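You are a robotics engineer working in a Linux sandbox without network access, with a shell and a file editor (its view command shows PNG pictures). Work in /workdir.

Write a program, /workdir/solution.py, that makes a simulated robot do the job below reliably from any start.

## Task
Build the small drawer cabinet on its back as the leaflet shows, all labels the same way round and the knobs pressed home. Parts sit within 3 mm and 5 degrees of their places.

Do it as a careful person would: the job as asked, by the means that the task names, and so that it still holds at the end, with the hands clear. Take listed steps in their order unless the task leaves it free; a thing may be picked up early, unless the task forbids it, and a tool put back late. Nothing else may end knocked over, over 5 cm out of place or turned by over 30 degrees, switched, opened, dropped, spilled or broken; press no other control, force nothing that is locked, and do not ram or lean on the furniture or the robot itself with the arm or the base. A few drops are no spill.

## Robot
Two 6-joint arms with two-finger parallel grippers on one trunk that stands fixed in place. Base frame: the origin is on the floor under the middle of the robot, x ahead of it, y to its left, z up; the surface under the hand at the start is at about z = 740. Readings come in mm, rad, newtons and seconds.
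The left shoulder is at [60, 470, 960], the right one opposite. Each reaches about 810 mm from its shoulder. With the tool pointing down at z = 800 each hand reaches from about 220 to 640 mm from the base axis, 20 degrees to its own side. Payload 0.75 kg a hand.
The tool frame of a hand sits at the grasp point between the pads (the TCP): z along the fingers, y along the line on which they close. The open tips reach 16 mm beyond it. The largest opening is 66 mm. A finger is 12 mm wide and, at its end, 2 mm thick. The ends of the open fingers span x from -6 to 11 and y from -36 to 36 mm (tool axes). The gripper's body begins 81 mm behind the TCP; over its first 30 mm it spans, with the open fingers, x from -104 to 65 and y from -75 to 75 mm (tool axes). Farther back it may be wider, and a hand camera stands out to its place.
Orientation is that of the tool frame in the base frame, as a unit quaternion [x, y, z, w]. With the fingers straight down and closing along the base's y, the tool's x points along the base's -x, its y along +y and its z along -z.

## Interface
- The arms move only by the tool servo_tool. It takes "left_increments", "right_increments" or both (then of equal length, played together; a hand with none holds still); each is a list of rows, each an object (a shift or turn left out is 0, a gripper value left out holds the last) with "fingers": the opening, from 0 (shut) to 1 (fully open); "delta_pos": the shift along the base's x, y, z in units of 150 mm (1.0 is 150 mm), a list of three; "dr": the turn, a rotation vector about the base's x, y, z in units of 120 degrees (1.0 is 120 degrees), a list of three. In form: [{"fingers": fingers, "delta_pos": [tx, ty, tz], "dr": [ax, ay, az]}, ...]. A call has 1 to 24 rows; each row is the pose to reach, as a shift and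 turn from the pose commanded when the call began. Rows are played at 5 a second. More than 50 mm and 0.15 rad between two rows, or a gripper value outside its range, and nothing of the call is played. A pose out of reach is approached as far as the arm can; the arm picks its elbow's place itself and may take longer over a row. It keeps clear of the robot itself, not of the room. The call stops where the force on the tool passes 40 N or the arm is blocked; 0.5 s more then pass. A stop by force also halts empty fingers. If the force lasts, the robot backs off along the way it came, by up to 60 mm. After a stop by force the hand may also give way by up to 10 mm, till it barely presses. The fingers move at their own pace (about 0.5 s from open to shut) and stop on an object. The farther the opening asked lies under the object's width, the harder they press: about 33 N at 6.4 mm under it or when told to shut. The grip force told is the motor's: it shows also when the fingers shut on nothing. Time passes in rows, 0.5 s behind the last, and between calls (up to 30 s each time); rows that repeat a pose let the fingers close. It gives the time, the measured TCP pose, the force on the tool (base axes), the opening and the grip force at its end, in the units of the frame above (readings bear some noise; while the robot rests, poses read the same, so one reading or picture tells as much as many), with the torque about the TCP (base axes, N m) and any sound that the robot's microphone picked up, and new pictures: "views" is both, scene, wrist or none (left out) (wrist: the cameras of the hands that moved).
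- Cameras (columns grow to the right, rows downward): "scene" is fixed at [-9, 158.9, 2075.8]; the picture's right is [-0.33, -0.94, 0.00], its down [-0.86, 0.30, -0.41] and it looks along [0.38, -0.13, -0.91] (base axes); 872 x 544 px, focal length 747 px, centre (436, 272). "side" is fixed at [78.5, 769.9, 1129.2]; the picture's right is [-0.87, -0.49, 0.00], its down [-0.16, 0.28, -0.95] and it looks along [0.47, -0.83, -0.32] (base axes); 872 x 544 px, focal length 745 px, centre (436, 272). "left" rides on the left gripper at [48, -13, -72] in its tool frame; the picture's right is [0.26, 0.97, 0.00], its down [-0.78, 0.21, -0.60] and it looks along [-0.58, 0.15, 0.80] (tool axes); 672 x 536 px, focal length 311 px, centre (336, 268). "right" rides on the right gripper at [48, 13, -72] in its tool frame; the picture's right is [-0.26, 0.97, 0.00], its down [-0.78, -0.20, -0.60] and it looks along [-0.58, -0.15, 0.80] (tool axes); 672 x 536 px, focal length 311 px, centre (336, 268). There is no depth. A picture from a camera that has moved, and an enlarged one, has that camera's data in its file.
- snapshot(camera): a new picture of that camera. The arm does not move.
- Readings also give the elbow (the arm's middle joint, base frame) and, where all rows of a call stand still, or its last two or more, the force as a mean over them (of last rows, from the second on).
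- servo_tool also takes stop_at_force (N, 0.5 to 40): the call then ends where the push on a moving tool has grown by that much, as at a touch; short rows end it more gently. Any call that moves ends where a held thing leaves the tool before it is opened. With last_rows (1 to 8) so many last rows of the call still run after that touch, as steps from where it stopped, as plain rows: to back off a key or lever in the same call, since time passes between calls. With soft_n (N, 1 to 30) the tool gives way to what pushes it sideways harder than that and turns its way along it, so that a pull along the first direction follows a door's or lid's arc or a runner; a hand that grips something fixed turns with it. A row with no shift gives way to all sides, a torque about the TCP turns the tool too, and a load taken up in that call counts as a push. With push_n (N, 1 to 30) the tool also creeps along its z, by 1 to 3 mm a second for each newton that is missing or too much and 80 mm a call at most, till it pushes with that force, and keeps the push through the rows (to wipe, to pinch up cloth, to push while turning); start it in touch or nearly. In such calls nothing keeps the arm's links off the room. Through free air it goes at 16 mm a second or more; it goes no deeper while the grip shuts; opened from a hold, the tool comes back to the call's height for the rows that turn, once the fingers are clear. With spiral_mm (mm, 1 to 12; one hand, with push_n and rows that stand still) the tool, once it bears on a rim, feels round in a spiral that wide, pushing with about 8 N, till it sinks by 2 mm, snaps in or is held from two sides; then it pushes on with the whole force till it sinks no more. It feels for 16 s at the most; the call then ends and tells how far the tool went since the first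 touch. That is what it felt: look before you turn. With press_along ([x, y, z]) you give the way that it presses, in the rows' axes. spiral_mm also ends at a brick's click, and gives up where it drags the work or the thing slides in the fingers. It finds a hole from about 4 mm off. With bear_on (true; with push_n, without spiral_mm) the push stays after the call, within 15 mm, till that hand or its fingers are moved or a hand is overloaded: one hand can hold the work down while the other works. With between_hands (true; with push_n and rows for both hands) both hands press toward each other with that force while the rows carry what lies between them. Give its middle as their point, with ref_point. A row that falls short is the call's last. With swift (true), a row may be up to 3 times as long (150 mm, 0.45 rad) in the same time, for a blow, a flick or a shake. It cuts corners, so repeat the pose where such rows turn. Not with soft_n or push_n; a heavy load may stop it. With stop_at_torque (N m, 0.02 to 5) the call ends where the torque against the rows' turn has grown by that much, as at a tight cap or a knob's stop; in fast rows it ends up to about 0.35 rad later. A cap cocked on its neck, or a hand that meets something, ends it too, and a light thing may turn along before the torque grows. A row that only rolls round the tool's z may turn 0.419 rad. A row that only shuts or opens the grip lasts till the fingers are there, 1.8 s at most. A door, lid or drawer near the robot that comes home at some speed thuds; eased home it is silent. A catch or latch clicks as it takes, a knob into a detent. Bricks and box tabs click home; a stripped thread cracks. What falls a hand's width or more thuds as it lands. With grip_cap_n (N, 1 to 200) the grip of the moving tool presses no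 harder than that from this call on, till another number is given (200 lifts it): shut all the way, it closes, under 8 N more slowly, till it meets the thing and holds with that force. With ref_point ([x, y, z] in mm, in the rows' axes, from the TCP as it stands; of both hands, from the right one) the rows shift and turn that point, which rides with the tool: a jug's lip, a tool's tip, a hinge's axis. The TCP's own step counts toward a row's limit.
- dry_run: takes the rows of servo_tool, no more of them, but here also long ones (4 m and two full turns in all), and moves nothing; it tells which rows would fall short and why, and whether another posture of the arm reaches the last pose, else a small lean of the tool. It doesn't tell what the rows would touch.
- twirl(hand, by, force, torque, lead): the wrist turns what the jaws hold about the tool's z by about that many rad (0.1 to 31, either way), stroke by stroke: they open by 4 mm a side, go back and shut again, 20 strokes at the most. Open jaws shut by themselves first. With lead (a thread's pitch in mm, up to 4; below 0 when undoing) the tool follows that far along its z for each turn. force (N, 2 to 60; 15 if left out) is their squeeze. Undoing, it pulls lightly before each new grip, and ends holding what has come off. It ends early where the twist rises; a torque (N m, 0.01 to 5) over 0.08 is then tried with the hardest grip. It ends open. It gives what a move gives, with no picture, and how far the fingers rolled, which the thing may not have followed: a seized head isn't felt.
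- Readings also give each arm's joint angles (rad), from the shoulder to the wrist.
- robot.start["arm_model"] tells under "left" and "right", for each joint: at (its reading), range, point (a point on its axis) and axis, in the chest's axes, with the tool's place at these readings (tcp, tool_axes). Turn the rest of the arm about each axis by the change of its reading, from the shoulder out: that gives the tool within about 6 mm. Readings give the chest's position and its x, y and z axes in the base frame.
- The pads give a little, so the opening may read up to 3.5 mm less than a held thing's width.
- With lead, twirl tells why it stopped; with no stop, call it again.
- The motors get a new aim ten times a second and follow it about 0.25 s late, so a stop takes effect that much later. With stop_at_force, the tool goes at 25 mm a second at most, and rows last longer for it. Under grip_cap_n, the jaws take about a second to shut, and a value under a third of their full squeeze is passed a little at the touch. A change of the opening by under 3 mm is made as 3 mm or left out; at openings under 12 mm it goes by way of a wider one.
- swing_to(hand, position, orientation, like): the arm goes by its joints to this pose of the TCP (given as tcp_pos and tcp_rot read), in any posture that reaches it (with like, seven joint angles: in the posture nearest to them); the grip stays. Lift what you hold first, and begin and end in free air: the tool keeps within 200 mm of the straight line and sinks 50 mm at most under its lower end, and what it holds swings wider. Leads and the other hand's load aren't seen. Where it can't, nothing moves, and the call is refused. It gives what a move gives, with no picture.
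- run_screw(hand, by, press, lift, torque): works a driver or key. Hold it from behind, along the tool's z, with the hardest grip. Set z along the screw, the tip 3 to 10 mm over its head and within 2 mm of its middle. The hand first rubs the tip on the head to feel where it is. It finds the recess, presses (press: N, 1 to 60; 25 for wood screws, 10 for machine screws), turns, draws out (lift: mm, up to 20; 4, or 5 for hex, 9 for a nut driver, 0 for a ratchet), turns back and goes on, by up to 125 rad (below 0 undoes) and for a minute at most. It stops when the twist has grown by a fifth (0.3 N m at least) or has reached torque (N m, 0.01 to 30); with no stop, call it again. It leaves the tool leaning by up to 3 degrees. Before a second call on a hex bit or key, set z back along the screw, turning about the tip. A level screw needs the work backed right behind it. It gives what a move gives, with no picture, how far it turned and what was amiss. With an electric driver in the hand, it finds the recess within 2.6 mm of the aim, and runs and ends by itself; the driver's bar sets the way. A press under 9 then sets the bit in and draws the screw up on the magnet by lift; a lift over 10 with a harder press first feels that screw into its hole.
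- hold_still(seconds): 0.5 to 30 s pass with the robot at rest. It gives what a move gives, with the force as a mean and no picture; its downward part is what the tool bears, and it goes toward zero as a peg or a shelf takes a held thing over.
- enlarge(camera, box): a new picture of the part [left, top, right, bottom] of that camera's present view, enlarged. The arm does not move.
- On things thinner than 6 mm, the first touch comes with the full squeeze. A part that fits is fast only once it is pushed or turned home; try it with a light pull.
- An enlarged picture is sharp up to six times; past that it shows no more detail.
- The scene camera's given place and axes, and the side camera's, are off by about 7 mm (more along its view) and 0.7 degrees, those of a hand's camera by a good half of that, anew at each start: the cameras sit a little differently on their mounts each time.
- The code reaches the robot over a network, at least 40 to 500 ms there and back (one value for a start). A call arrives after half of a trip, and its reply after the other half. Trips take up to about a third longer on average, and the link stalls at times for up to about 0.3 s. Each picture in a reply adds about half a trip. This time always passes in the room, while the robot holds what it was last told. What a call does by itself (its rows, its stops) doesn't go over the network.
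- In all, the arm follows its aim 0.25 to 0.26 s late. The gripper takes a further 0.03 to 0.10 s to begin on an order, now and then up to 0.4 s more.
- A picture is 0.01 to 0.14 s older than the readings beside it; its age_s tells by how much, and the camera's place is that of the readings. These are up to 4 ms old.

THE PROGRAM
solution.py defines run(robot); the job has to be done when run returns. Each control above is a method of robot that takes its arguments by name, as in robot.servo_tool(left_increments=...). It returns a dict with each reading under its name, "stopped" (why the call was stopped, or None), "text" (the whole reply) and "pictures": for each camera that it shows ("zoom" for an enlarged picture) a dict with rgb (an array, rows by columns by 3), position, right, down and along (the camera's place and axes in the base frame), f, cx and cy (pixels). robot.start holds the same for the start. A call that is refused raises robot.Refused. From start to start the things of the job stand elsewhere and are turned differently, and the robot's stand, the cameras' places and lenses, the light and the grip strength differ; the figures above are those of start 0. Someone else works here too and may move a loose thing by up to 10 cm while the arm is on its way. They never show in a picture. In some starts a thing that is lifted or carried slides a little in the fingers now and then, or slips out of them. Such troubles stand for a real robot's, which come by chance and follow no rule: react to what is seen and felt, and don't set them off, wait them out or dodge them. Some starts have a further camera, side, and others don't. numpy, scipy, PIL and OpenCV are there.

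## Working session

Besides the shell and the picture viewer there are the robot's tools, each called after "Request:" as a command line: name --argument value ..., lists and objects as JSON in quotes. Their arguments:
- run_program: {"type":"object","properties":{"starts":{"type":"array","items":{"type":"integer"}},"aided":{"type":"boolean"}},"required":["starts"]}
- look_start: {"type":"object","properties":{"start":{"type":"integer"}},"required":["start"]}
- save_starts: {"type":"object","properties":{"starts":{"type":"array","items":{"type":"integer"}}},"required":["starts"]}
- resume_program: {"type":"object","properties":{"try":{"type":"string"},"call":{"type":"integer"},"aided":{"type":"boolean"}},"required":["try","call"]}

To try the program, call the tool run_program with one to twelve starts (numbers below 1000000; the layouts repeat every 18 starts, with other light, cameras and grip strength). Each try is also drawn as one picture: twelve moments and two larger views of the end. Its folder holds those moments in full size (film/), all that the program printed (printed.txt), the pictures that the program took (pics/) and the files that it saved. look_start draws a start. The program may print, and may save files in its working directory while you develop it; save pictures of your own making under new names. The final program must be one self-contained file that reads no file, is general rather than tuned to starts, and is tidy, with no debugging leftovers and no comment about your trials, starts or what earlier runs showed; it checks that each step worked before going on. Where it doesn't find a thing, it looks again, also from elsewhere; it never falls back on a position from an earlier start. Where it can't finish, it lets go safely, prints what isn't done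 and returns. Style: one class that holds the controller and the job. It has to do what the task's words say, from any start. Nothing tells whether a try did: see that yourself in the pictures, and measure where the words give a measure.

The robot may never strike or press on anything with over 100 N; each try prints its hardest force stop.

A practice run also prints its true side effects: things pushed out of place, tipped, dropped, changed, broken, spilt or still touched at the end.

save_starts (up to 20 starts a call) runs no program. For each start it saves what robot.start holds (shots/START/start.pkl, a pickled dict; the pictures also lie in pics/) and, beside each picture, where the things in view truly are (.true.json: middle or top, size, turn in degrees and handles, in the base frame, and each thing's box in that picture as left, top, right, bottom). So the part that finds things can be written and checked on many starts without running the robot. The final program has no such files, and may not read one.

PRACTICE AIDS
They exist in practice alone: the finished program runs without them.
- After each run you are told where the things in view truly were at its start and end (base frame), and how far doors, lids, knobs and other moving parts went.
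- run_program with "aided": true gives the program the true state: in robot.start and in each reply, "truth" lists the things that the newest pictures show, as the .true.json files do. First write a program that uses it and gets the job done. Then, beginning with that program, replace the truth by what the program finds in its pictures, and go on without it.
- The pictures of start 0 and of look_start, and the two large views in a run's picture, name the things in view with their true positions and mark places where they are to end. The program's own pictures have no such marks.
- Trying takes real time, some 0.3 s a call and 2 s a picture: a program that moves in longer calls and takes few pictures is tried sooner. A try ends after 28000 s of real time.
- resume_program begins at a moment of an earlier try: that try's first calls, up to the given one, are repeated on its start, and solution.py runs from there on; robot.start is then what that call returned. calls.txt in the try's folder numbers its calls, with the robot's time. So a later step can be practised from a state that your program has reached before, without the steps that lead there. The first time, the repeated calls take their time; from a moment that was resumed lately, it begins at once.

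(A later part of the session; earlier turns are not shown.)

Request:
run_program --starts '[0]'

```text
start 0: the program crashed; ended at 12 s after 7 calls; force stops 0; side effects: none; picture: runs/004_start0/film.png
truly, at the start (base frame, mm): grooved back board middle [500.0, -9.0, 746.0], turned -81.0 degrees; housed side panel middle [470.0, 347.0, 796.0], turned 0.0 degrees; housed side panel middle [470.0, 203.0, 796.0], turned 0.0 degrees; slotted panel middle [470.0, 239.0, 792.0], turned 0.0 degrees; short upright middle [470.0, 311.0, 792.0], turned 0.0 degrees; plain panel middle [470.0, 383.0, 792.0], turned 0.0 degrees; plain panel middle [470.0, 275.0, 792.0], turned 0.0 degrees; plain panel middle [470.0, 167.0, 792.0], turned 0.0 degrees; red drawer box middle [551.0, -303.0, 796.0], turned -1.0 degrees; yellow drawer box middle [431.0, -216.0, 796.0], turned 179.0 degrees; green drawer box middle [429.0, -301.0, 796.0], turned -1.0 degrees; blue drawer box middle [553.0, -218.0, 796.0], turned -1.0 degrees; wide drawer box middle [540.0, -413.0, 796.0], turned 173.0 degrees; wooden knob middle [328.0, -68.0, 748.0], turned 19.0 degrees; wooden knob middle [338.0, -250.0, 758.0], turned 89.0 degrees; wooden knob middle [337.0, -300.0, 758.0], turned 89.0 degrees
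truly, at the end (base frame, mm): grooved back board middle [500.0, -9.0, 746.0], turned -81.0 degrees; housed side panel middle [470.0, 347.0, 796.0], turned 0.0 degrees; housed side panel middle [470.0, 203.0, 796.0], turned 0.0 degrees; slotted panel middle [470.0, 239.0, 792.0], turned 0.0 degrees; short upright middle [470.0, 311.0, 792.0], turned 0.0 degrees; plain panel middle [470.0, 383.0, 792.0], turned 0.0 degrees; plain panel middle [470.0, 275.0, 792.0], turned 0.0 degrees; plain panel middle [470.0, 167.0, 792.0], turned 0.0 degrees; red drawer box middle [551.0, -303.0, 796.0], turned -1.0 degrees; yellow drawer box middle [431.0, -216.0, 796.0], turned 179.0 degrees; green drawer box middle [429.0, -301.0, 796.0], turned -1.0 degrees; blue drawer box middle [553.0, -218.0, 796.0], turned -1.0 degrees; wide drawer box middle [540.0, -413.0, 796.0], turned 173.0 degrees; wooden knob middle [328.0, -68.0, 748.0], turned 19.0 degrees; wooden knob middle [338.0, -250.0, 758.0], turned 89.0 degrees; wooden knob middle [337.0, -300.0, 758.0], turned 89.0 degrees
right err [ 1.6 -0.7  6.4] [ 0.23 -0.34  0.11] [0.0, -0.2, 2.7] None 2.0
clock: 2.0
left_tcp_pos: [346.0, 63.6, 1029.9]
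left_tcp_rot: [0.003, 1.0, 0.006, -0.006]
left_contact_force: [3.1, -4.8, 2.5]
left_mean force: [3.7, -5.15, 2.75]
left_torque: [0.17, 0.01, 0.02]
left_opening: 66.0
left_finger_force: 0.1
left_joint angles: [0.956, 0.531, 0.0, 0.904, 0.003, 1.724, 0.951]
left_elbow: [176.8, 304.0, 1188.8]
right_tcp_pos: [401.6, -300.7, 966.4]
right_tcp_rot: [-0.001, 1.0, 0.002, 0.003]
right_contact_force: [0.0, -0.2, 2.7]
right_mean force: [0.74, 0.19, 2.81]
right_torque: [-0.08, 0.21, 0.01]
right_opening: 66.0
right_finger_force: 0.1
right_joint angles: [0.459, 0.11, 0.0, 1.749, 0.002, 1.276, 0.457]
right_elbow: [143.1, -429.1, 1252.2]
right joints allow a turn about the tool's z of: [2.618, -3.491]
chest position: [0.2, 0.1, 960.1]
chest axes: [[1.0, 0.0, 0.0], [0.0, 1.0, 0.0], [0.0, 0.0, 1.0]]
['stopped', 'text', 'clock', 'left_tcp_pos', 'left_tcp_rot', 'left_contact_force', 'left_mean force', 'left_torque', 'left_opening', 'left_finger_force', 'left_joint angles', 'left_elbow', 'right_tcp_pos', 'right_tcp_rot', 'right_contact_force', 'right_mean force', 'right_torque', 'right_opening', 'right_finger_force', 'right_joint angles', 'right_elbow', "right joints allow a turn about the tool's z of", 'chest position', 'chest axes', 'pictures']
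left err [-3.2  1.5 -2.3] [0.  0.8 0. ] [6.6, -4.2, -1.6] None 5.8
left err [-3.9 -1.   4.3] [-0.57  2.03  0.16] [-3.1, -0.7, 1.4] None 10.8
Traceback (most recent call last):
  File "solution.py", line 26, in run
    r=move('left',[440,130,900],yaw(90),views='wrist')
  File "solution.py", line 12, in move
    r=robot.servo_tool(**{h+'_increments':rows},views=views,**kw)
Refused: the rows must be a list of 1 to 24 entries
```

```bash
cd /workdir; ls runs/004_start0/pics; cat > mont.py <<'EOF'
import sys
from PIL import Image
out=sys.argv[1]; nc=int(sys.argv[2]); sc=float(sys.argv[3]); fs=sys.argv[4:]
ims=[Image.open(f).convert('RGB') for f in fs]
w=int(max(i.size[0] for i in ims)*sc); h=int(max(i.size[1] for i in ims)*sc)
W=Image.new('RGB',(w*nc,h*((len(ims)+nc-1)//nc)))
for k,i in enumerate(ims):
    W.paste(i.resize((int(i.size[0]*sc),int(i.size[1]*sc)),Image.LANCZOS),((k%nc)*w,(k//nc)*h))
W.save(out)
EOF
python3 mont.py v/a.png 2 1 runs/004_start0/pics/00[3-6]*.png; cat runs/004_start0/pics/004*.json
```

```text
000_left.json
000_left.png
000_right.json
000_right.png
000_scene.json
000_scene.png
000_side.json
000_side.png
001_right.json
001_right.png
002_zoom.json
002_zoom.png
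003_left.json
003_left.png
005_zoom.json
005_zoom.png
006_left.json
006_left.png
007_zoom.json
007_zoom.pngcat: 'runs/004_start0/pics/004*.json': No such file or directory
```

View /workdir/v/a.png

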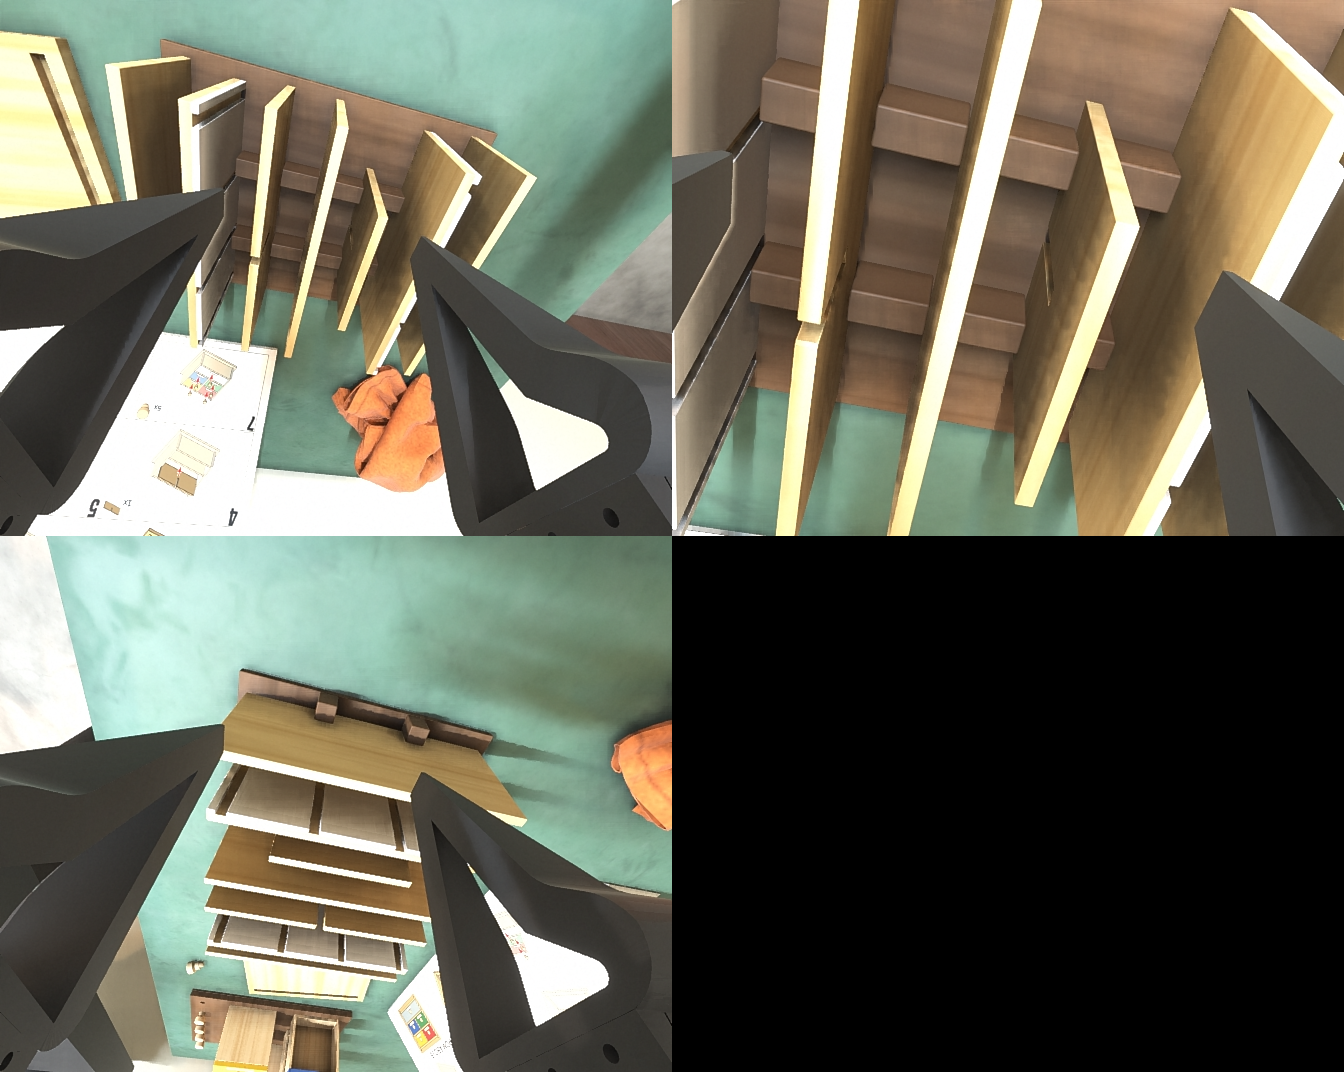

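```bash
cd /workdir; cat > dev0.py <<'EOF'
import numpy as np, json, time, pickle
from scipy.spatial.transform import Rotation as Rot
D=Rot.from_quat([0,1,0,0])
def yaw(a,pitch=0,roll=0): return Rot.from_euler('z',a,degrees=True)*Rot.from_euler('y',pitch,degrees=True)*Rot.from_euler('x',roll,degrees=True)*D
class Dev:
    def __init__(s,robot):
        s.robot=robot; st=robot.start; s.last=st
        s.cmd={h:(np.array(st[h+'_tcp_pos']),Rot.from_quat(st[h+'_tcp_rot'])) for h in ('left','right')}
        s.log=[]
    def rec(s,r,tag=''):
        s.last=r if 'left_tcp_pos' in r else s.last
        s.log.append(dict(tag=tag,cmd={h:(c[0].copy(),c[1].as_quat()) for h,c in s.cmd.items()},r={k:v for k,v in r.items() if k not in('pictures','arm_model')},
            pics={k:{a:b for a,b in p.items() if a!='rgb'} for k,p in r.get('pictures',{}).items()}))
    def save(s): pickle.dump(s.log,open('log.pkl','wb'))
    def move(s,h,p,R,views='none',f=None,hold=2,step=30,tag='',verbose=False,**kw):
        p=np.array(p,float)
        p0,R0=s.cmd[h]; d=p-p0; w=(R*R0.inv()).as_rotvec()
        n=int(max(1,np.ceil(np.linalg.norm(d)/step),np.ceil(np.linalg.norm(w)/0.14)))
        if n+hold>24:
            s.move(h,p0+d/2,Rot.from_rotvec(w/2)*R0,hold=0,step=step,tag='via')
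            return s.move(h,p,R,views,f,hold,step,tag,verbose,**kw)
        rows=[dict(delta_pos=list(d*min(i,n)/n/150),dr=list(w*min(i,n)/n/np.radians(120))) for i in range(1,n+1+hold)]
        if f is not None:
            for r in rows: r['fingers']=f
        r=s.robot.servo_tool(**{h+'_increments':rows},views=views,**kw)
        s.cmd[h]=(p,R); s.rec(r,tag)
        e=(Rot.from_quat(r[h+'_tcp_rot'])*R.inv()).as_rotvec()
        if verbose or r['stopped']: print(h,'err',np.round(np.array(r[h+'_tcp_pos'])-p,1),np.degrees(e).round(2),r[h+'_contact_force'],r['stopped'],r['clock'])
        return r
    def zoom(s,pic,cam,P,rad):
        P=np.array(P,float)-pic['position']; z=P@pic['along']; u=pic['cx']+pic['f']*(P@pic['right'])/z; v=pic['cy']+pic['f']*(P@pic['down'])/z
        H,W=pic['rgb'].shape[:2]; a=pic['f']*rad/z; b=a*H/W
        u=np.clip(u,a,W-a); v=np.clip(v,b,H-b)
        r=s.robot.enlarge(camera=cam,box=[int(u-a),int(v-b),int(u+a),int(v+b)]); s.rec(r,'zoom'); return r
EOF
cat dev0.py > solution.py; cat >> solution.py <<'EOF'
def run(robot):
    d=Dev(robot)
    d.move('right',[380,-350,1000],D)
    # look at the side panel's top and housings
    r=d.move('left',[470,385,880],yaw(-90),views='wrist'); p=r['pictures']['left']
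    d.zoom(p,'left',[450,350,840],30); d.zoom(p,'left',[470,239,820],40)
    r=d.move('left',[400,360,880],yaw(0),views='wrist'); p=r['pictures']['left']
    d.zoom(p,'left',[390,350,840],30)
    r=d.move('left',[400,200,900],yaw(0))
    r=d.move('left',[420,80,820],yaw(10),views='wrist'); p=r['pictures']['left']
    d.zoom(p,'left',[415,75,752],30)
    r=d.move('left',[420,80,900],yaw(10))
    r=d.move('left',[400,400,1000],yaw(0))
    r=d.move('right',[330,-130,880],yaw(0))
    r=d.move('right',[335,-90,800],yaw(0),views='wrist'); p=r['pictures']['right']
    d.zoom(p,'right',[328,-68,748],30)
    r=d.move('right',[330,-130,900],yaw(0))
    r=d.move('right',[430,-260,880],yaw(0),views='wrist'); p=r['pictures']['right']
    d.zoom(p,'right',[429,-301,840],60)
    r=d.move('right',[350,-450,1000],yaw(0),views='scene'); print(list(r['pictures']))
    p=r['pictures']['side']
    d.zoom(p,'side',[553,-218,796],90); d.zoom(p,'side',[400,350,810],50); d.zoom(p,'side',[328,-68,748],60)
    d.save()
EOF
```

```text
(no output)
```

Request:
run_program --starts '[0]'

```text
start 0: the program crashed; ended at 38 s after 18 calls; force stops 0; side effects: none; picture: runs/005_start0/film.png
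truly, at the start (base frame, mm): grooved back board middle [500.0, -9.0, 746.0], turned -81.0 degrees; housed side panel middle [470.0, 347.0, 796.0], turned 0.0 degrees; housed side panel middle [470.0, 203.0, 796.0], turned 0.0 degrees; slotted panel middle [470.0, 239.0, 792.0], turned 0.0 degrees; short upright middle [470.0, 311.0, 792.0], turned 0.0 degrees; plain panel middle [470.0, 383.0, 792.0], turned 0.0 degrees; plain panel middle [470.0, 275.0, 792.0], turned 0.0 degrees; plain panel middle [470.0, 167.0, 792.0], turned 0.0 degrees; red drawer box middle [551.0, -303.0, 796.0], turned -1.0 degrees; yellow drawer box middle [431.0, -216.0, 796.0], turned 179.0 degrees; green drawer box middle [429.0, -301.0, 796.0], turned -1.0 degrees; blue drawer box middle [553.0, -218.0, 796.0], turned -1.0 degrees; wide drawer box middle [540.0, -413.0, 796.0], turned 173.0 degrees; wooden knob middle [328.0, -68.0, 748.0], turned 19.0 degrees; wooden knob middle [338.0, -250.0, 758.0], turned 89.0 degrees; wooden knob middle [337.0, -300.0, 758.0], turned 89.0 degrees
truly, at the end (base frame, mm): grooved back board middle [500.0, -9.0, 746.0], turned -81.0 degrees; housed side panel middle [470.0, 347.0, 796.0], turned 0.0 degrees; housed side panel middle [470.0, 203.0, 796.0], turned 0.0 degrees; slotted panel middle [470.0, 239.0, 792.0], turned 0.0 degrees; short upright middle [470.0, 311.0, 792.0], turned 0.0 degrees; plain panel middle [470.0, 383.0, 792.0], turned 0.0 degrees; plain panel middle [470.0, 275.0, 792.0], turned 0.0 degrees; plain panel middle [470.0, 168.0, 792.0], turned 0.0 degrees; red drawer box middle [551.0, -303.0, 796.0], turned -1.0 degrees; yellow drawer box middle [431.0, -216.0, 796.0], turned 179.0 degrees; green drawer box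 middle [429.0, -301.0, 796.0], turned -1.0 degrees; blue drawer box middle [553.0, -218.0, 796.0], turned -1.0 degrees; wide drawer box middle [540.0, -413.0, 796.0], turned 173.0 degrees; wooden knob middle [328.0, -68.0, 748.0], turned 19.0 degrees; wooden knob middle [338.0, -250.0, 758.0], turned 89.0 degrees; wooden knob middle [337.0, -300.0, 758.0], turned 89.0 degrees
['scene']
Traceback (most recent call last):
  File "solution.py", line 55, in run
    p=r['pictures']['side']
      ~~~~~~~~~~~~~^^^^^^^^
KeyError: 'side'
```

```bash
cd /workdir; ls runs/005_start0/pics/*.png | tr '\n' ' '; python3 mont.py v/a.png 3 0.85 runs/005_start0/pics/*zoom.png
```

```text
runs/005_start0/pics/000_left.png runs/005_start0/pics/000_right.png runs/005_start0/pics/000_scene.png runs/005_start0/pics/000_side.png runs/005_start0/pics/002_left.png runs/005_start0/pics/004_zoom.png runs/005_start0/pics/005_zoom.png runs/005_start0/pics/006_left.png runs/005_start0/pics/008_zoom.png runs/005_start0/pics/010_left.png runs/005_start0/pics/012_zoom.png runs/005_start0/pics/017_right.png runs/005_start0/pics/019_zoom.png runs/005_start0/pics/021_right.png runs/005_start0/pics/023_zoom.png runs/005_start0/pics/024_scene.png 
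```

View /workdir/v/a.png

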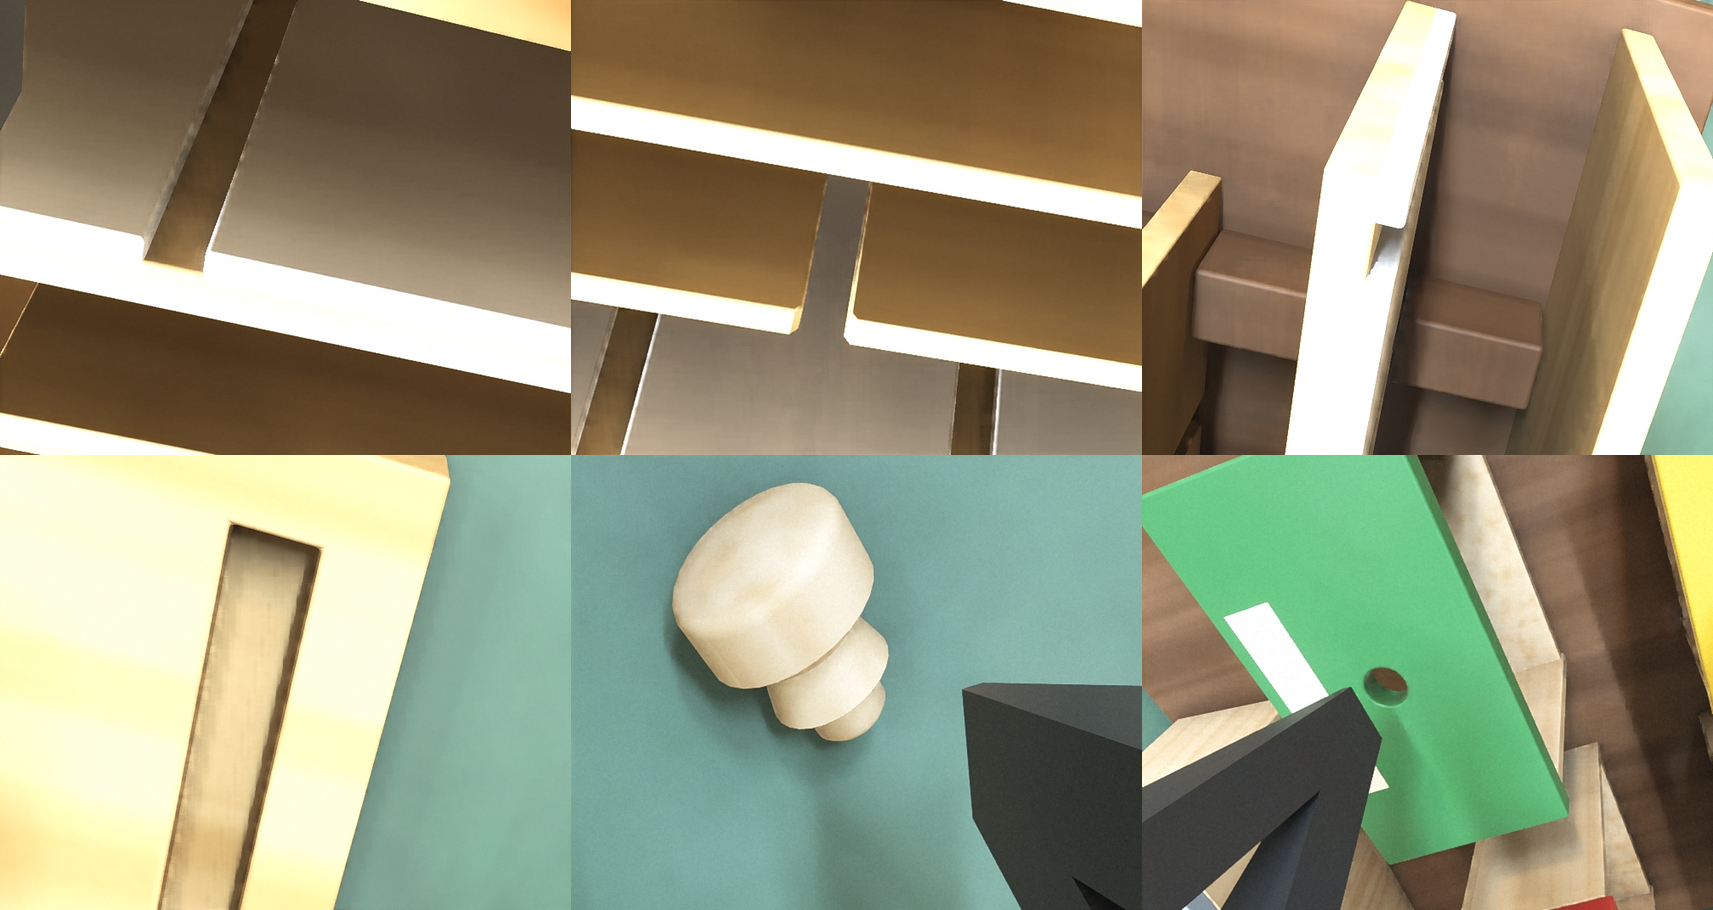

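```bash
cd /workdir; cat > kin0.py <<'EOF'
def rotm(w):
    return Rot.from_rotvec(w).as_matrix()
class Kin:
    def __init__(s,m,chest=(0,0,960)):
        keep=[0,1,3,4,5,6]
        s.q0=np.array(m['at'])[keep]; s.pt=np.array(m['point'])[keep]+chest; s.ax=np.array(m['axis'])[keep]; s.ax/=np.linalg.norm(s.ax,axis=1)[:,None]
        s.rng=np.array(m['range'])[keep]
        s.p0=np.array(m['tcp'])+chest; s.R0=Rot.from_matrix(np.array(m['tool_axes']).T).as_matrix()
    def fk(s,q,full=False):
        R=np.eye(3); t=np.zeros(3); A=[];P=[]
        for i in range(6):
            A.append(R@s.ax[i]); P.append(R@s.pt[i]+t)
            Ri=rotm(s.ax[i]*(q[i]-s.q0[i])); t=t+R@(s.pt[i]-Ri@s.pt[i]); R=R@Ri
        p=R@s.p0+t; A=np.array(A);P=np.array(P)
        if full: return p,R@s.R0,np.vstack([np.cross(A,p-P).T,A.T]),A,P
        return p,R@s.R0
    def ik(s,p,R,q):
        q=np.array(q,float)
        for _ in range(30):
            a,B,J,_,_=s.fk(q,True); e=np.r_[p-a,Rot.from_matrix(R@B.T).as_rotvec()]
            dq=np.linalg.solve(J,e); q+=dq*min(1,0.4/max(1e-9,abs(dq).max()))
            if abs(dq).max()<1e-7: break
        return q
def Q(r,h): return np.array(r[h+'_joint angles'])[[0,1,3,4,5,6]]
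EOF
cat dev0.py kin0.py > solution.py; cat >> solution.py <<'EOF'
def run(robot):
    d=Dev(robot); rng=np.random.default_rng(0)
    pickle.dump({k:v for k,v in robot.start.items() if k!='pictures'},open('start.pkl','wb'))
    d.move('right',[350,-450,1000],D)
    h='left'; K=Kin(robot.start['arm_model'][h])
    for i in range(30):
        d.move(h,[rng.uniform(330,520),rng.uniform(-80,380),rng.uniform(930,1000)],yaw(rng.uniform(-90,60),rng.uniform(-15,15)),tag='rand',hold=[0,2,5][i%3])
        r=robot.hold_still(seconds=1.0); d.rec(r,'still')
    r=d.move(h,[470,0,930],D,tag='base')
    qb=K.ik(np.array([470,0,930.]),D.as_matrix(),Q(r,h))
    for j in range(6):
        for k in [1,2,3,4,5,6,7,8,7,6,5,4,3,2,1,0,-1,-2,-3,-4,-3,-2,-1,0]:
            q=qb.copy(); q[j]+=k*[0.003,0.003,0.004,0.008,0.008,0.008][j]
            p,R=K.fk(q); d.move(h,p,Rot.from_matrix(R),hold=0,tag=f'j{j}')
    d.save()
EOF
```

```text
(no output)
```

Request:
run_program --starts '[11]'

```text
start 11: the program ran to its end; ended at 312 s after 206 calls; force stops 0; side effects: none; picture: runs/006_start11/film.png
truly, at the start (base frame, mm): grooved back board middle [509.0, 6.0, 746.0], turned -84.0 degrees; housed side panel middle [514.0, 347.0, 796.0], turned 1.0 degrees; housed side panel middle [517.0, 203.0, 796.0], turned 1.0 degrees; slotted panel middle [516.0, 239.0, 792.0], turned 1.0 degrees; short upright middle [514.0, 311.0, 792.0], turned 1.0 degrees; plain panel middle [513.0, 383.0, 792.0], turned 1.0 degrees; plain panel middle [515.0, 275.0, 792.0], turned 1.0 degrees; plain panel middle [517.0, 168.0, 792.0], turned 1.0 degrees; red drawer box middle [593.0, -309.0, 796.0], turned -6.0 degrees; yellow drawer box middle [481.0, -212.0, 796.0],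 turned 174.0 degrees; green drawer box middle [472.0, -296.0, 796.0], turned -6.0 degrees; blue drawer box middle [602.0, -224.0, 796.0], turned -6.0 degrees; wide drawer box middle [524.0, -387.0, 796.0], turned -6.0 degrees; wooden knob middle [391.0, -187.0, 758.0], turned 84.0 degrees; wooden knob middle [386.0, -237.0, 758.0], turned 84.0 degrees; wooden knob middle [380.0, -287.0, 758.0], turned 84.0 degrees
truly, at the end (base frame, mm): grooved back board middle [509.0, 6.0, 746.0], turned -84.0 degrees; housed side panel middle [514.0, 347.0, 796.0], turned 1.0 degrees; housed side panel middle [517.0, 203.0, 796.0], turned 1.0 degrees; slotted panel middle [516.0, 239.0, 792.0], turned 1.0 degrees; short upright middle [514.0, 311.0, 792.0], turned 1.0 degrees; plain panel middle [513.0, 383.0, 792.0], turned 1.0 degrees; plain panel middle [515.0, 275.0, 792.0], turned 1.0 degrees; plain panel middle [517.0, 168.0, 792.0], turned 1.0 degrees; red drawer box middle [593.0, -309.0, 796.0], turned -6.0 degrees; yellow drawer box middle [481.0, -212.0, 796.0], turned 174.0 degrees; green drawer box middle [472.0, -296.0, 796.0], turned -6.0 degrees; blue drawer box middle [602.0, -224.0, 796.0], turned -6.0 degrees; wide drawer box middle [524.0, -387.0, 796.0], turned -6.0 degrees; wooden knob middle [391.0, -187.0, 758.0], turned 84.0 degrees; wooden knob middle [386.0, -237.0, 758.0], turned 84.0 degrees; wooden knob middle [380.0, -287.0, 758.0], turned 84.0 degrees
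```

```bash
cd /workdir; ls runs/006_start11; cat dev0.py kin0.py > lib0.py; cat > an1.py <<'EOF'
from lib0 import *
np.set_printoptions(linewidth=200,suppress=True,precision=1)
R='runs/006_start11/'
L=pickle.load(open(R+'log.pkl','rb')); st=pickle.load(open(R+'start.pkl','rb'))
h='left';K=Kin(st['arm_model'][h]); prev=None
res={}
for e in L[1:]:
    r=e['r']; q=Q(r,h); p,Rm=K.fk(q)
    qc=K.ik(e['cmd'][h][0],Rot.from_quat(e['cmd'][h][1]).as_matrix(),q)
    if e['tag'] in('rand','still') and len(res.setdefault('n',[]))<24:
        res['n'].append(1)
        print(e['tag'],'fk',p-r[h+'_tcp_pos'],'dir',np.sign(qc-prev).astype(int) if prev is not None else '', 'cmd-read mrad',(qc-q)*1000,'F',r[h+'_contact_force'])
    if e['tag'][0]=='j':
        j=int(e['tag'][1]); res.setdefault(j,[]).append((qc[j],q[j],r['clock']))
    prev=qc
for j in range(6):
    a=np.array(res[j]); print(j,'cmd ',((a[:,0]-a[-1,0])*1000).round().astype(int)); print(j,'read',((a[:,1]-a[-1,0])*1000).round().astype(int))
print(np.diff(a[:,2]))
EOF
python3 an1.py
```

```text
calls.txt
film
film.png
log.pkl
pics
printed.txt
solution.py
start.pkl
rand fk [0.6 0.3 0.3] dir  cmd-read mrad [ -46.    61.1    0.   -99.6  -34.1 -838. ] F [-5.0, 6.7, -0.9]
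still fk [ 0.2  0.3 -0.5] dir [-1  1 -1 -1  1 -1] cmd-read mrad [ -46.    63.5   -0.   -99.8  -32.6 -838.6] F [-4.4, 5.7, -0.8]
rand fk [0.3 0.1 0.4] dir [-1 -1  1  1  1  1] cmd-read mrad [ -63.9  322.6 -510.2    2.3  262.3 -809.8] F [11.5, -7.3, 2.0]
still fk [ 0.2  0.3 -0.3] dir [ 1 -1  1 -1 -1  0] cmd-read mrad [ -63.9  322.6 -512.2    2.3  262.3 -809.8] F [11.9, -7.1, 3.3]
rand fk [0.4 0.1 0.5] dir [ 1  1 -1 -1 -1 -1] cmd-read mrad [  196.7   109.7     0.   -132.1  -106.8 -1415.7] F [-4.8, 4.1, -1.6]
still fk [-0.5 -0.7  0.5] dir [-1  1 -1  1  1 -1] cmd-read mrad [  194.7   113.5    -0.   -132.   -103.3 -1411.5] F [-5.3, 4.4, -1.7]
rand fk [ 0.3 -0.1 -0.1] dir [-1 -1  1  1 -1  1] cmd-read mrad [ 710.3  210.9 -148.1 -166.4 -145.8 -936.3] F [6.3, 1.2, 2.2]
still fk [ 0.1  0.1 -0.5] dir [ 1 -1 -1 -1  1  1] cmd-read mrad [ 710.3  210.9 -150.1 -166.4 -145.8 -934.3] F [6.1, 0.5, 1.1]
rand fk [-0.4 -0.4 -0.1] dir [ 1  1 -1  1  1  1] cmd-read mrad [  140.6   968.  -1519.3    36.    679.4 -1521.4] F [-3.5, 5.5, -3.0]
still fk [-0.3 -0.5  0.2] dir [ 1  1 -1  1  1  1] cmd-read mrad [  140.6  1120.5 -1825.2    39.9   834.6 -1511.3] F [-2.5, 5.1, -2.2]
rand fk [0.5 0.2 0.5] dir [-1 -1  1 -1 -1 -1] cmd-read mrad [  608.3   186.7  -132.5   -79.2    13.6 -1069.5] F [-4.4, -2.0, -2.5]
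still fk [ 0.3  0.1 -0.4] dir [ 1  1 -1  1  1  1] cmd-read mrad [  608.3   184.7  -132.5   -79.2    13.6 -1069.5] F [-3.6, -0.8, -0.6]
rand fk [ 0.1  0.5 -0.1] dir [ 1  1 -1 -1  1  1] cmd-read mrad [  278.7   642.   -951.5   -10.8   437.9 -1397.2] F [-4.8, 3.0, -0.1]
still fk [-0.3  0.  -0.2] dir [-1  1 -1 -1  1  0] cmd-read mrad [  276.7   639.   -946.5    -8.8   437.9 -1399.2] F [-5.9, 2.4, -1.1]
rand fk [ 0.  -0.2  0.3] dir [ 1 -1  1 -1 -1  1] cmd-read mrad [  284.5   532.9  -645.1    64.6   246.7 -1361. ] F [5.9, -2.3, 0.4]
still fk [-0.4  0.1 -0.3] dir [-1  1 -1  1  1  0] cmd-read mrad [  284.5   532.9  -647.1    64.6   244.7 -1361. ] F [5.4, -2.2, 0.2]
rand fk [-0.1  0.2 -0.1] dir [ 1  1 -1  1  1 -1] cmd-read mrad [  324.    601.8  -901.8  -157.4   340.1 -1262.5] F [-5.3, 2.9, -2.7]
still fk [-0.2  0.2  0.3] dir [-1  1 -1  1 -1 -1] cmd-read mrad [  324.    601.8  -899.8  -157.4   338.1 -1262.5] F [-5.0, 3.3, -2.0]
rand fk [-0.1 -0.1  0.2] dir [ 1  1 -1 -1  1 -1] cmd-read mrad [  257.9   471.6  -740.5  -104.4   252.9 -1393.9] F [-10.4, 5.7, -3.3]
still fk [ 0.  -0.1  0.1] dir [ 1  1 -1 -1  1  1] cmd-read mrad [  257.9   472.3  -741.1  -105.4   253.3 -1388.5] F [-8.9, 6.1, -2.8]
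rand fk [0.2 0.2 0.1] dir [-1  1 -1  1  1 -1] cmd-read mrad [  296.7   773.6 -1368.3  -150.6   497.7 -1294.5] F [9.9, -5.8, 1.6]
still fk [ 0.2 -0.2  0.1] dir [-1  1 -1  1  1  1] cmd-read mrad [  296.7   774.4 -1369.8  -152.6   498.5 -1294.5] F [8.7, -4.3, 0.9]
rand fk [ 0.2  0.2 -0.2] dir [ 1 -1  1 -1 -1  1] cmd-read mrad [  474.6   443.8  -473.5  -264.9   -44.5 -1049.8] F [5.8, -1.8, 2.3]
still fk [ 0.4 -0.1  0. ] dir [-1  1  1  1 -1 -1] cmd-read mrad [  474.6   443.8  -473.5  -265.9   -44.5 -1049.8] F [5.2, -2.3, 1.3]
0 cmd  [  3   6   9  12  15  18  21  24  21  18  15  12   9   6   3   0  -3  -6  -9 -12  -9  -6  -3   0]
0 read [-532 -532 -532 -528 -525 -521 -518 -514 -514 -516 -518 -521 -523 -525 -530 -535 -539 -542 -544 -549 -549 -549 -546 -544]
1 cmd  [  3   6   9  12  15  18  21  24  21  18  15  12   9   6   3   0  -3  -6  -9 -12  -9  -6  -3   0]
1 read [-746 -746 -746 -746 -746 -736 -736 -734 -734 -734 -734 -734 -734 -734 -734 -734 -736 -736 -738 -746 -748 -748 -748 -748]
2 cmd  [ -4  -8 -12 -16 -20 -24 -28 -32 -28 -24 -20 -16 -12  -8  -4   0   4   8  12  16  12   8   4   0]
2 read [1195 1196 1196 1200 1202 1202 1202 1202 1202 1202 1202 1202 1200 1200 1200 1200 1200 1198 1198 1198 1198 1200 1198 1200]
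3 cmd  [  7  15  22  30  37  45  52  60  52  45  37  30  22  15   7   0  -7 -15 -22 -30 -22 -15  -7   0]
3 read [119 123 132 140 142 149 158 165 163 154 153 140 139 128 126 121 112 107  98  95  95 100 111 111]
4 cmd  [  8  16  24  32  40  48  56  64  56  48  40  32  24  16   8   0  -8 -16 -24 -32 -24 -16  -8   0]
4 read [-408 -407 -396 -384 -381 -379 -367 -365 -363 -370 -377 -381 -391 -393 -401 -412 -419 -419 -428 -440 -438 -431 -424 -414]
5 cmd  [  8  16  24  32  40  48  56  64  56  48  40  32  24  16   8   0  -8 -16 -24 -32 -24 -16  -8   0]
5 read [870 882 882 896 901 910 917 927 927 922 913 905 894 889 880 871 866 856 847 840 840 843 857 861]
[1.  1.1 1.1 1.1 1.  1.1 1.1 1.  1.1 1.1 1.  1.1 1.1 1.1 1.1 1.2 1.1 1.1 1.1 1.1 1.1 1.1 1. ]
```

```bash
cd /workdir; cat > an1b.py <<'EOF'
from lib0 import *
np.set_printoptions(linewidth=200,suppress=True,precision=1)
R='runs/006_start11/'
L=pickle.load(open(R+'log.pkl','rb')); st=pickle.load(open(R+'start.pkl','rb'))
h='left';K=Kin(st['arm_model'][h])
for e in L[0:12]:
    r=e['r']; q=Q(r,h); p,Rm=K.fk(q)
    Rr=Rot.from_quat(r[h+'_tcp_rot']); Rc=Rot.from_quat(e['cmd'][h][1])
    print(e['tag'],e['cmd'][h][0],r[h+'_tcp_pos'],np.degrees((Rr*Rc.inv()).as_rotvec()),np.degrees((Rr*Rot.from_matrix(Rm).inv()).as_rotvec()),r['stopped'],r[h+'_joint angles'])
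print(L[1]['r']['text'][-400:])
print(L[3]['r']['text'][-400:])
EOF
python3 an1b.py
```

```text
 [350.9  24.3 986.5] [350.3, 24.9, 987.7] [0.1 0.1 0. ] [ 0.  -0.1  0. ] None [0.993, 0.693, 0.0, 0.761, 0.0, 1.709, 0.988]
rand [451.   44.1 932.9] [398.6, 35.3, 960.1] [-2.9 -2.6 43.7] [ 0.2 -0.  -0.1] None [0.909, 0.988, 0.0, 0.3, -0.003, 1.955, 0.145]
still [451.   44.1 932.9] [399.2, 34.9, 962.3] [-3.3 -2.7 43.7] [ 0.  -0.1 -0.1] None [0.909, 0.99, 0.0, 0.291, -0.003, 1.958, 0.145]
rand [503.4 199.1 981.1] [454.4, 190.1, 1000.9] [ 6.9 -4.2 43.2] [ 0.1  0.  -0. ] None [0.581, 0.567, 0.0, 0.946, 0.089, 1.766, 1.21]
still [503.4 199.1 981.1] [454.2, 190.1, 1001.1] [ 6.9 -4.2 43.2] [ 0.  -0.1 -0. ] None [0.581, 0.567, 0.0, 0.948, 0.089, 1.766, 1.21]
rand [485.  -78.7 990. ] [446.1, 107.1, 1009.9] [ 2.5 -1.6 97.2] [ 0. -0. -0.] None [0.726, 0.904, 0.0, 0.293, 0.084, 2.054, 0.977]
still [485.  -78.7 990. ] [446.8, 106.7, 1011.9] [ 2.  -1.5 97. ] [0.  0.  0.2] None [0.728, 0.906, 0.0, 0.281, 0.084, 2.056, 0.972]
rand [363.4 317.1 967.9] [325.1, 502.1, 992.4] [-8.  11.  95.9] [ 0.1  0.  -0.1] None [-0.251, -0.251, 0.0, 2.08, 0.18, 1.358, 0.604]
still [363.4 317.1 967.9] [324.8, 501.8, 992.2] [-8.1 11.2 95.9] [-0. -0.  0.] None [-0.251, -0.251, 0.0, 2.082, 0.18, 1.358, 0.602]
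rand [335.4 -22.8 976.9] [295.9, 165.8, 1000.5] [-3.2  0.4 96.9] [ 0.  -0.   0.1] None [0.901, 0.035, 0.0, 1.733, 0.024, 1.269, 2.707]
still [335.4 -22.8 976.9] [296.1, 165.5, 1000.8] [-3.2  0.4 96.9] [0.1 0.  0.1] None [0.901, 0.035, 0.0, 1.731, 0.024, 1.269, 2.707]
rand [402.9 378.7 998.7] [361.4, 562.0, 1023.5] [-1.9  1.3 96.7] [-0.1  0.1 -0.1] None [-0.368, -0.136, 0.0, 1.85, 0.115, 1.431, 1.527]
.0, 0.002, -0.006]
right_contact_force: [5.6, 1.0, 0.6]
right_torque: [-0.04, 0.17, 0.01]
right_opening: 66.0
right_finger_force: 0.0
right_joint angles: [0.07, -0.188, 0.0, 1.986, 0.005, 1.358, 0.068]
right_elbow: [61.8, -469.8, 1265.9]
left joints allow a turn about the tool's z of: [3.142, -2.793]
chest position: [-0.0, 0.0, 960.1]
chest axes: [[1.0, 0.0, 0.0], [0.0, 1.0, 0.0], [0.0, 0.0, 1.0]]
ce: [4.5, 0.7, 1.2]
right_mean force: [4.49, 0.33, 0.65]
right_torque: [-0.08, 0.12, 0.02]
right_opening: 66.0
right_finger_force: 0.1
right_joint angles: [0.07, -0.19, 0.0, 1.988, 0.005, 1.358, 0.068]
right_elbow: [61.8, -469.8, 1265.9]
left joints allow a turn about the tool's z of: [4.189, -1.745]
chest position: [-0.0, 0.0, 960.1]
chest axes: [[1.0, 0.0, 0.0], [0.0, 1.0, 0.0], [0.0, 0.0, 1.0]]
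```

```bash
cd /workdir
cat dev0.py kin0.py > solution.py; cat >> solution.py <<'EOF'
def run(robot):
    d=Dev(robot); rng=np.random.default_rng(0)
    pickle.dump({k:v for k,v in robot.start.items() if k!='pictures'},open('start.pkl','wb'))
    d.move('right',[350,-450,1000],D)
    h='left'; K=Kin(robot.start['arm_model'][h])
    d.move(h,[350,100,960],D)
    i=0
    while i<30:
        p=np.array([rng.uniform(300,520),rng.uniform(-80,380),rng.uniform(930,1000)]); R=yaw(rng.uniform(-90,60),rng.uniform(-15,25))
        if np.linalg.norm(p-200*R.as_matrix()[:,2]-[60,470,960])>580: continue
        i+=1
        d.move(h,p,R,tag='rand',hold=[0,2,5][i%3])
        r=robot.hold_still(seconds=1.0); d.rec(r,'still')
    r=d.move(h,[370,50,930],D,tag='base')
    qb=K.ik(np.array([370,50,930.]),D.as_matrix(),Q(r,h))
    for j in range(6):
        for k in [1,2,3,4,5,6,7,8,7,6,5,4,3,2,1,0,-1,-2,-3,-4,-3,-2,-1,0]:
            q=qb.copy(); q[j]+=k*[0.003,0.003,0.004,0.008,0.008,0.008][j]
            p,R=K.fk(q); d.move(h,p,Rot.from_matrix(R),hold=0,tag=f'j{j}')
    for p,R in (([400,0,900],D),([440,0,900],D),([400,-50,900],D),([450,-50,900],yaw(-45,30))):
        p0,R0=d.cmd[h]
        print(robot.dry_run(left_increments=[dict(delta_pos=list((p-p0)/150),dr=list((R*R0.inv()).as_rotvec()/np.radians(120)))])['text'], np.linalg.norm(p-200*R.as_matrix()[:,2]-[60,470,960]))
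    d.save()
EOF
```

```text
(no output)
```

Request:
run_program --starts '[11]'

```text
start 11: the program ran to its end; ended at 320 s after 211 calls; force stops 0; side effects: none; picture: runs/007_start11/film.png
truly, at the start (base frame, mm): grooved back board middle [509.0, 6.0, 746.0], turned -84.0 degrees; housed side panel middle [514.0, 347.0, 796.0], turned 1.0 degrees; housed side panel middle [517.0, 203.0, 796.0], turned 1.0 degrees; slotted panel middle [516.0, 239.0, 792.0], turned 1.0 degrees; short upright middle [514.0, 311.0, 792.0], turned 1.0 degrees; plain panel middle [513.0, 383.0, 792.0], turned 1.0 degrees; plain panel middle [515.0, 275.0, 792.0], turned 1.0 degrees; plain panel middle [517.0, 168.0, 792.0], turned 1.0 degrees; red drawer box middle [593.0, -309.0, 796.0], turned -6.0 degrees; yellow drawer box middle [481.0, -212.0, 796.0], turned 174.0 degrees; green drawer box middle [472.0, -296.0, 796.0], turned -6.0 degrees; blue drawer box middle [602.0, -224.0, 796.0], turned -6.0 degrees; wide drawer box middle [524.0, -387.0, 796.0], turned -6.0 degrees; wooden knob middle [391.0, -187.0, 758.0], turned 84.0 degrees; wooden knob middle [386.0, -237.0, 758.0], turned 84.0 degrees; wooden knob middle [380.0, -287.0, 758.0], turned 84.0 degrees
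truly, at the end (base frame, mm): grooved back board middle [509.0, 6.0, 746.0], turned -84.0 degrees; housed side panel middle [514.0, 347.0, 796.0], turned 1.0 degrees; housed side panel middle [517.0, 203.0, 796.0], turned 1.0 degrees; slotted panel middle [516.0, 239.0, 792.0], turned 1.0 degrees; short upright middle [514.0, 311.0, 792.0], turned 1.0 degrees; plain panel middle [513.0, 383.0, 792.0], turned 1.0 degrees; plain panel middle [515.0, 275.0, 792.0], turned 1.0 degrees; plain panel middle [517.0, 168.0, 792.0], turned 1.0 degrees; red drawer box middle [593.0, -309.0, 796.0], turned -6.0 degrees; yellow drawer box middle [481.0, -212.0, 796.0], turned 174.0 degrees; green drawer box middle [472.0, -296.0, 796.0], turned -6.0 degrees; blue drawer box middle [602.0, -224.0, 796.0], turned -6.0 degrees; wide drawer box middle [524.0, -387.0, 796.0], turned -6.0 degrees; wooden knob middle [391.0, -187.0, 758.0], turned 84.0 degrees; wooden knob middle [386.0, -237.0, 758.0], turned 84.0 degrees; wooden knob middle [380.0, -287.0, 758.0], turned 84.0 degrees
every row is in reach 596.7411499134278
left hand would fall short: row 1 (row 1: the arm is stretched; short by 17.0 mm and 0.0 rad; no clear posture reaches the last pose from here; it does with the tool turned by [-0.524, 0.0, 0.0] rad about the base axes) 620.403094769844
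left hand would fall short: row 1 (row 1: the arm is stretched; short by 35.0 mm and 0.0 rad; no clear posture reaches the last pose from here; it does with the tool turned by [-0.524, 0.0, 0.0] rad about the base axes) 636.8673331236263
left hand would fall short: row 1 (row 1: the arm is stretched; short by 95.0 mm and 0.681 rad; no clear posture reaches the last pose from here) 757.6337007321712
```

```bash
cd /workdir; sed -i "s#runs/006_start11/#runs/007_start11/#" an1.py; python3 an1.py
```

```text
Traceback (most recent call last):
  File "/workdir/an1.py", line 13, in <module>
    if e['tag'][0]=='j':
       ~~~~~~~~^^^
IndexError: string index out of range
```

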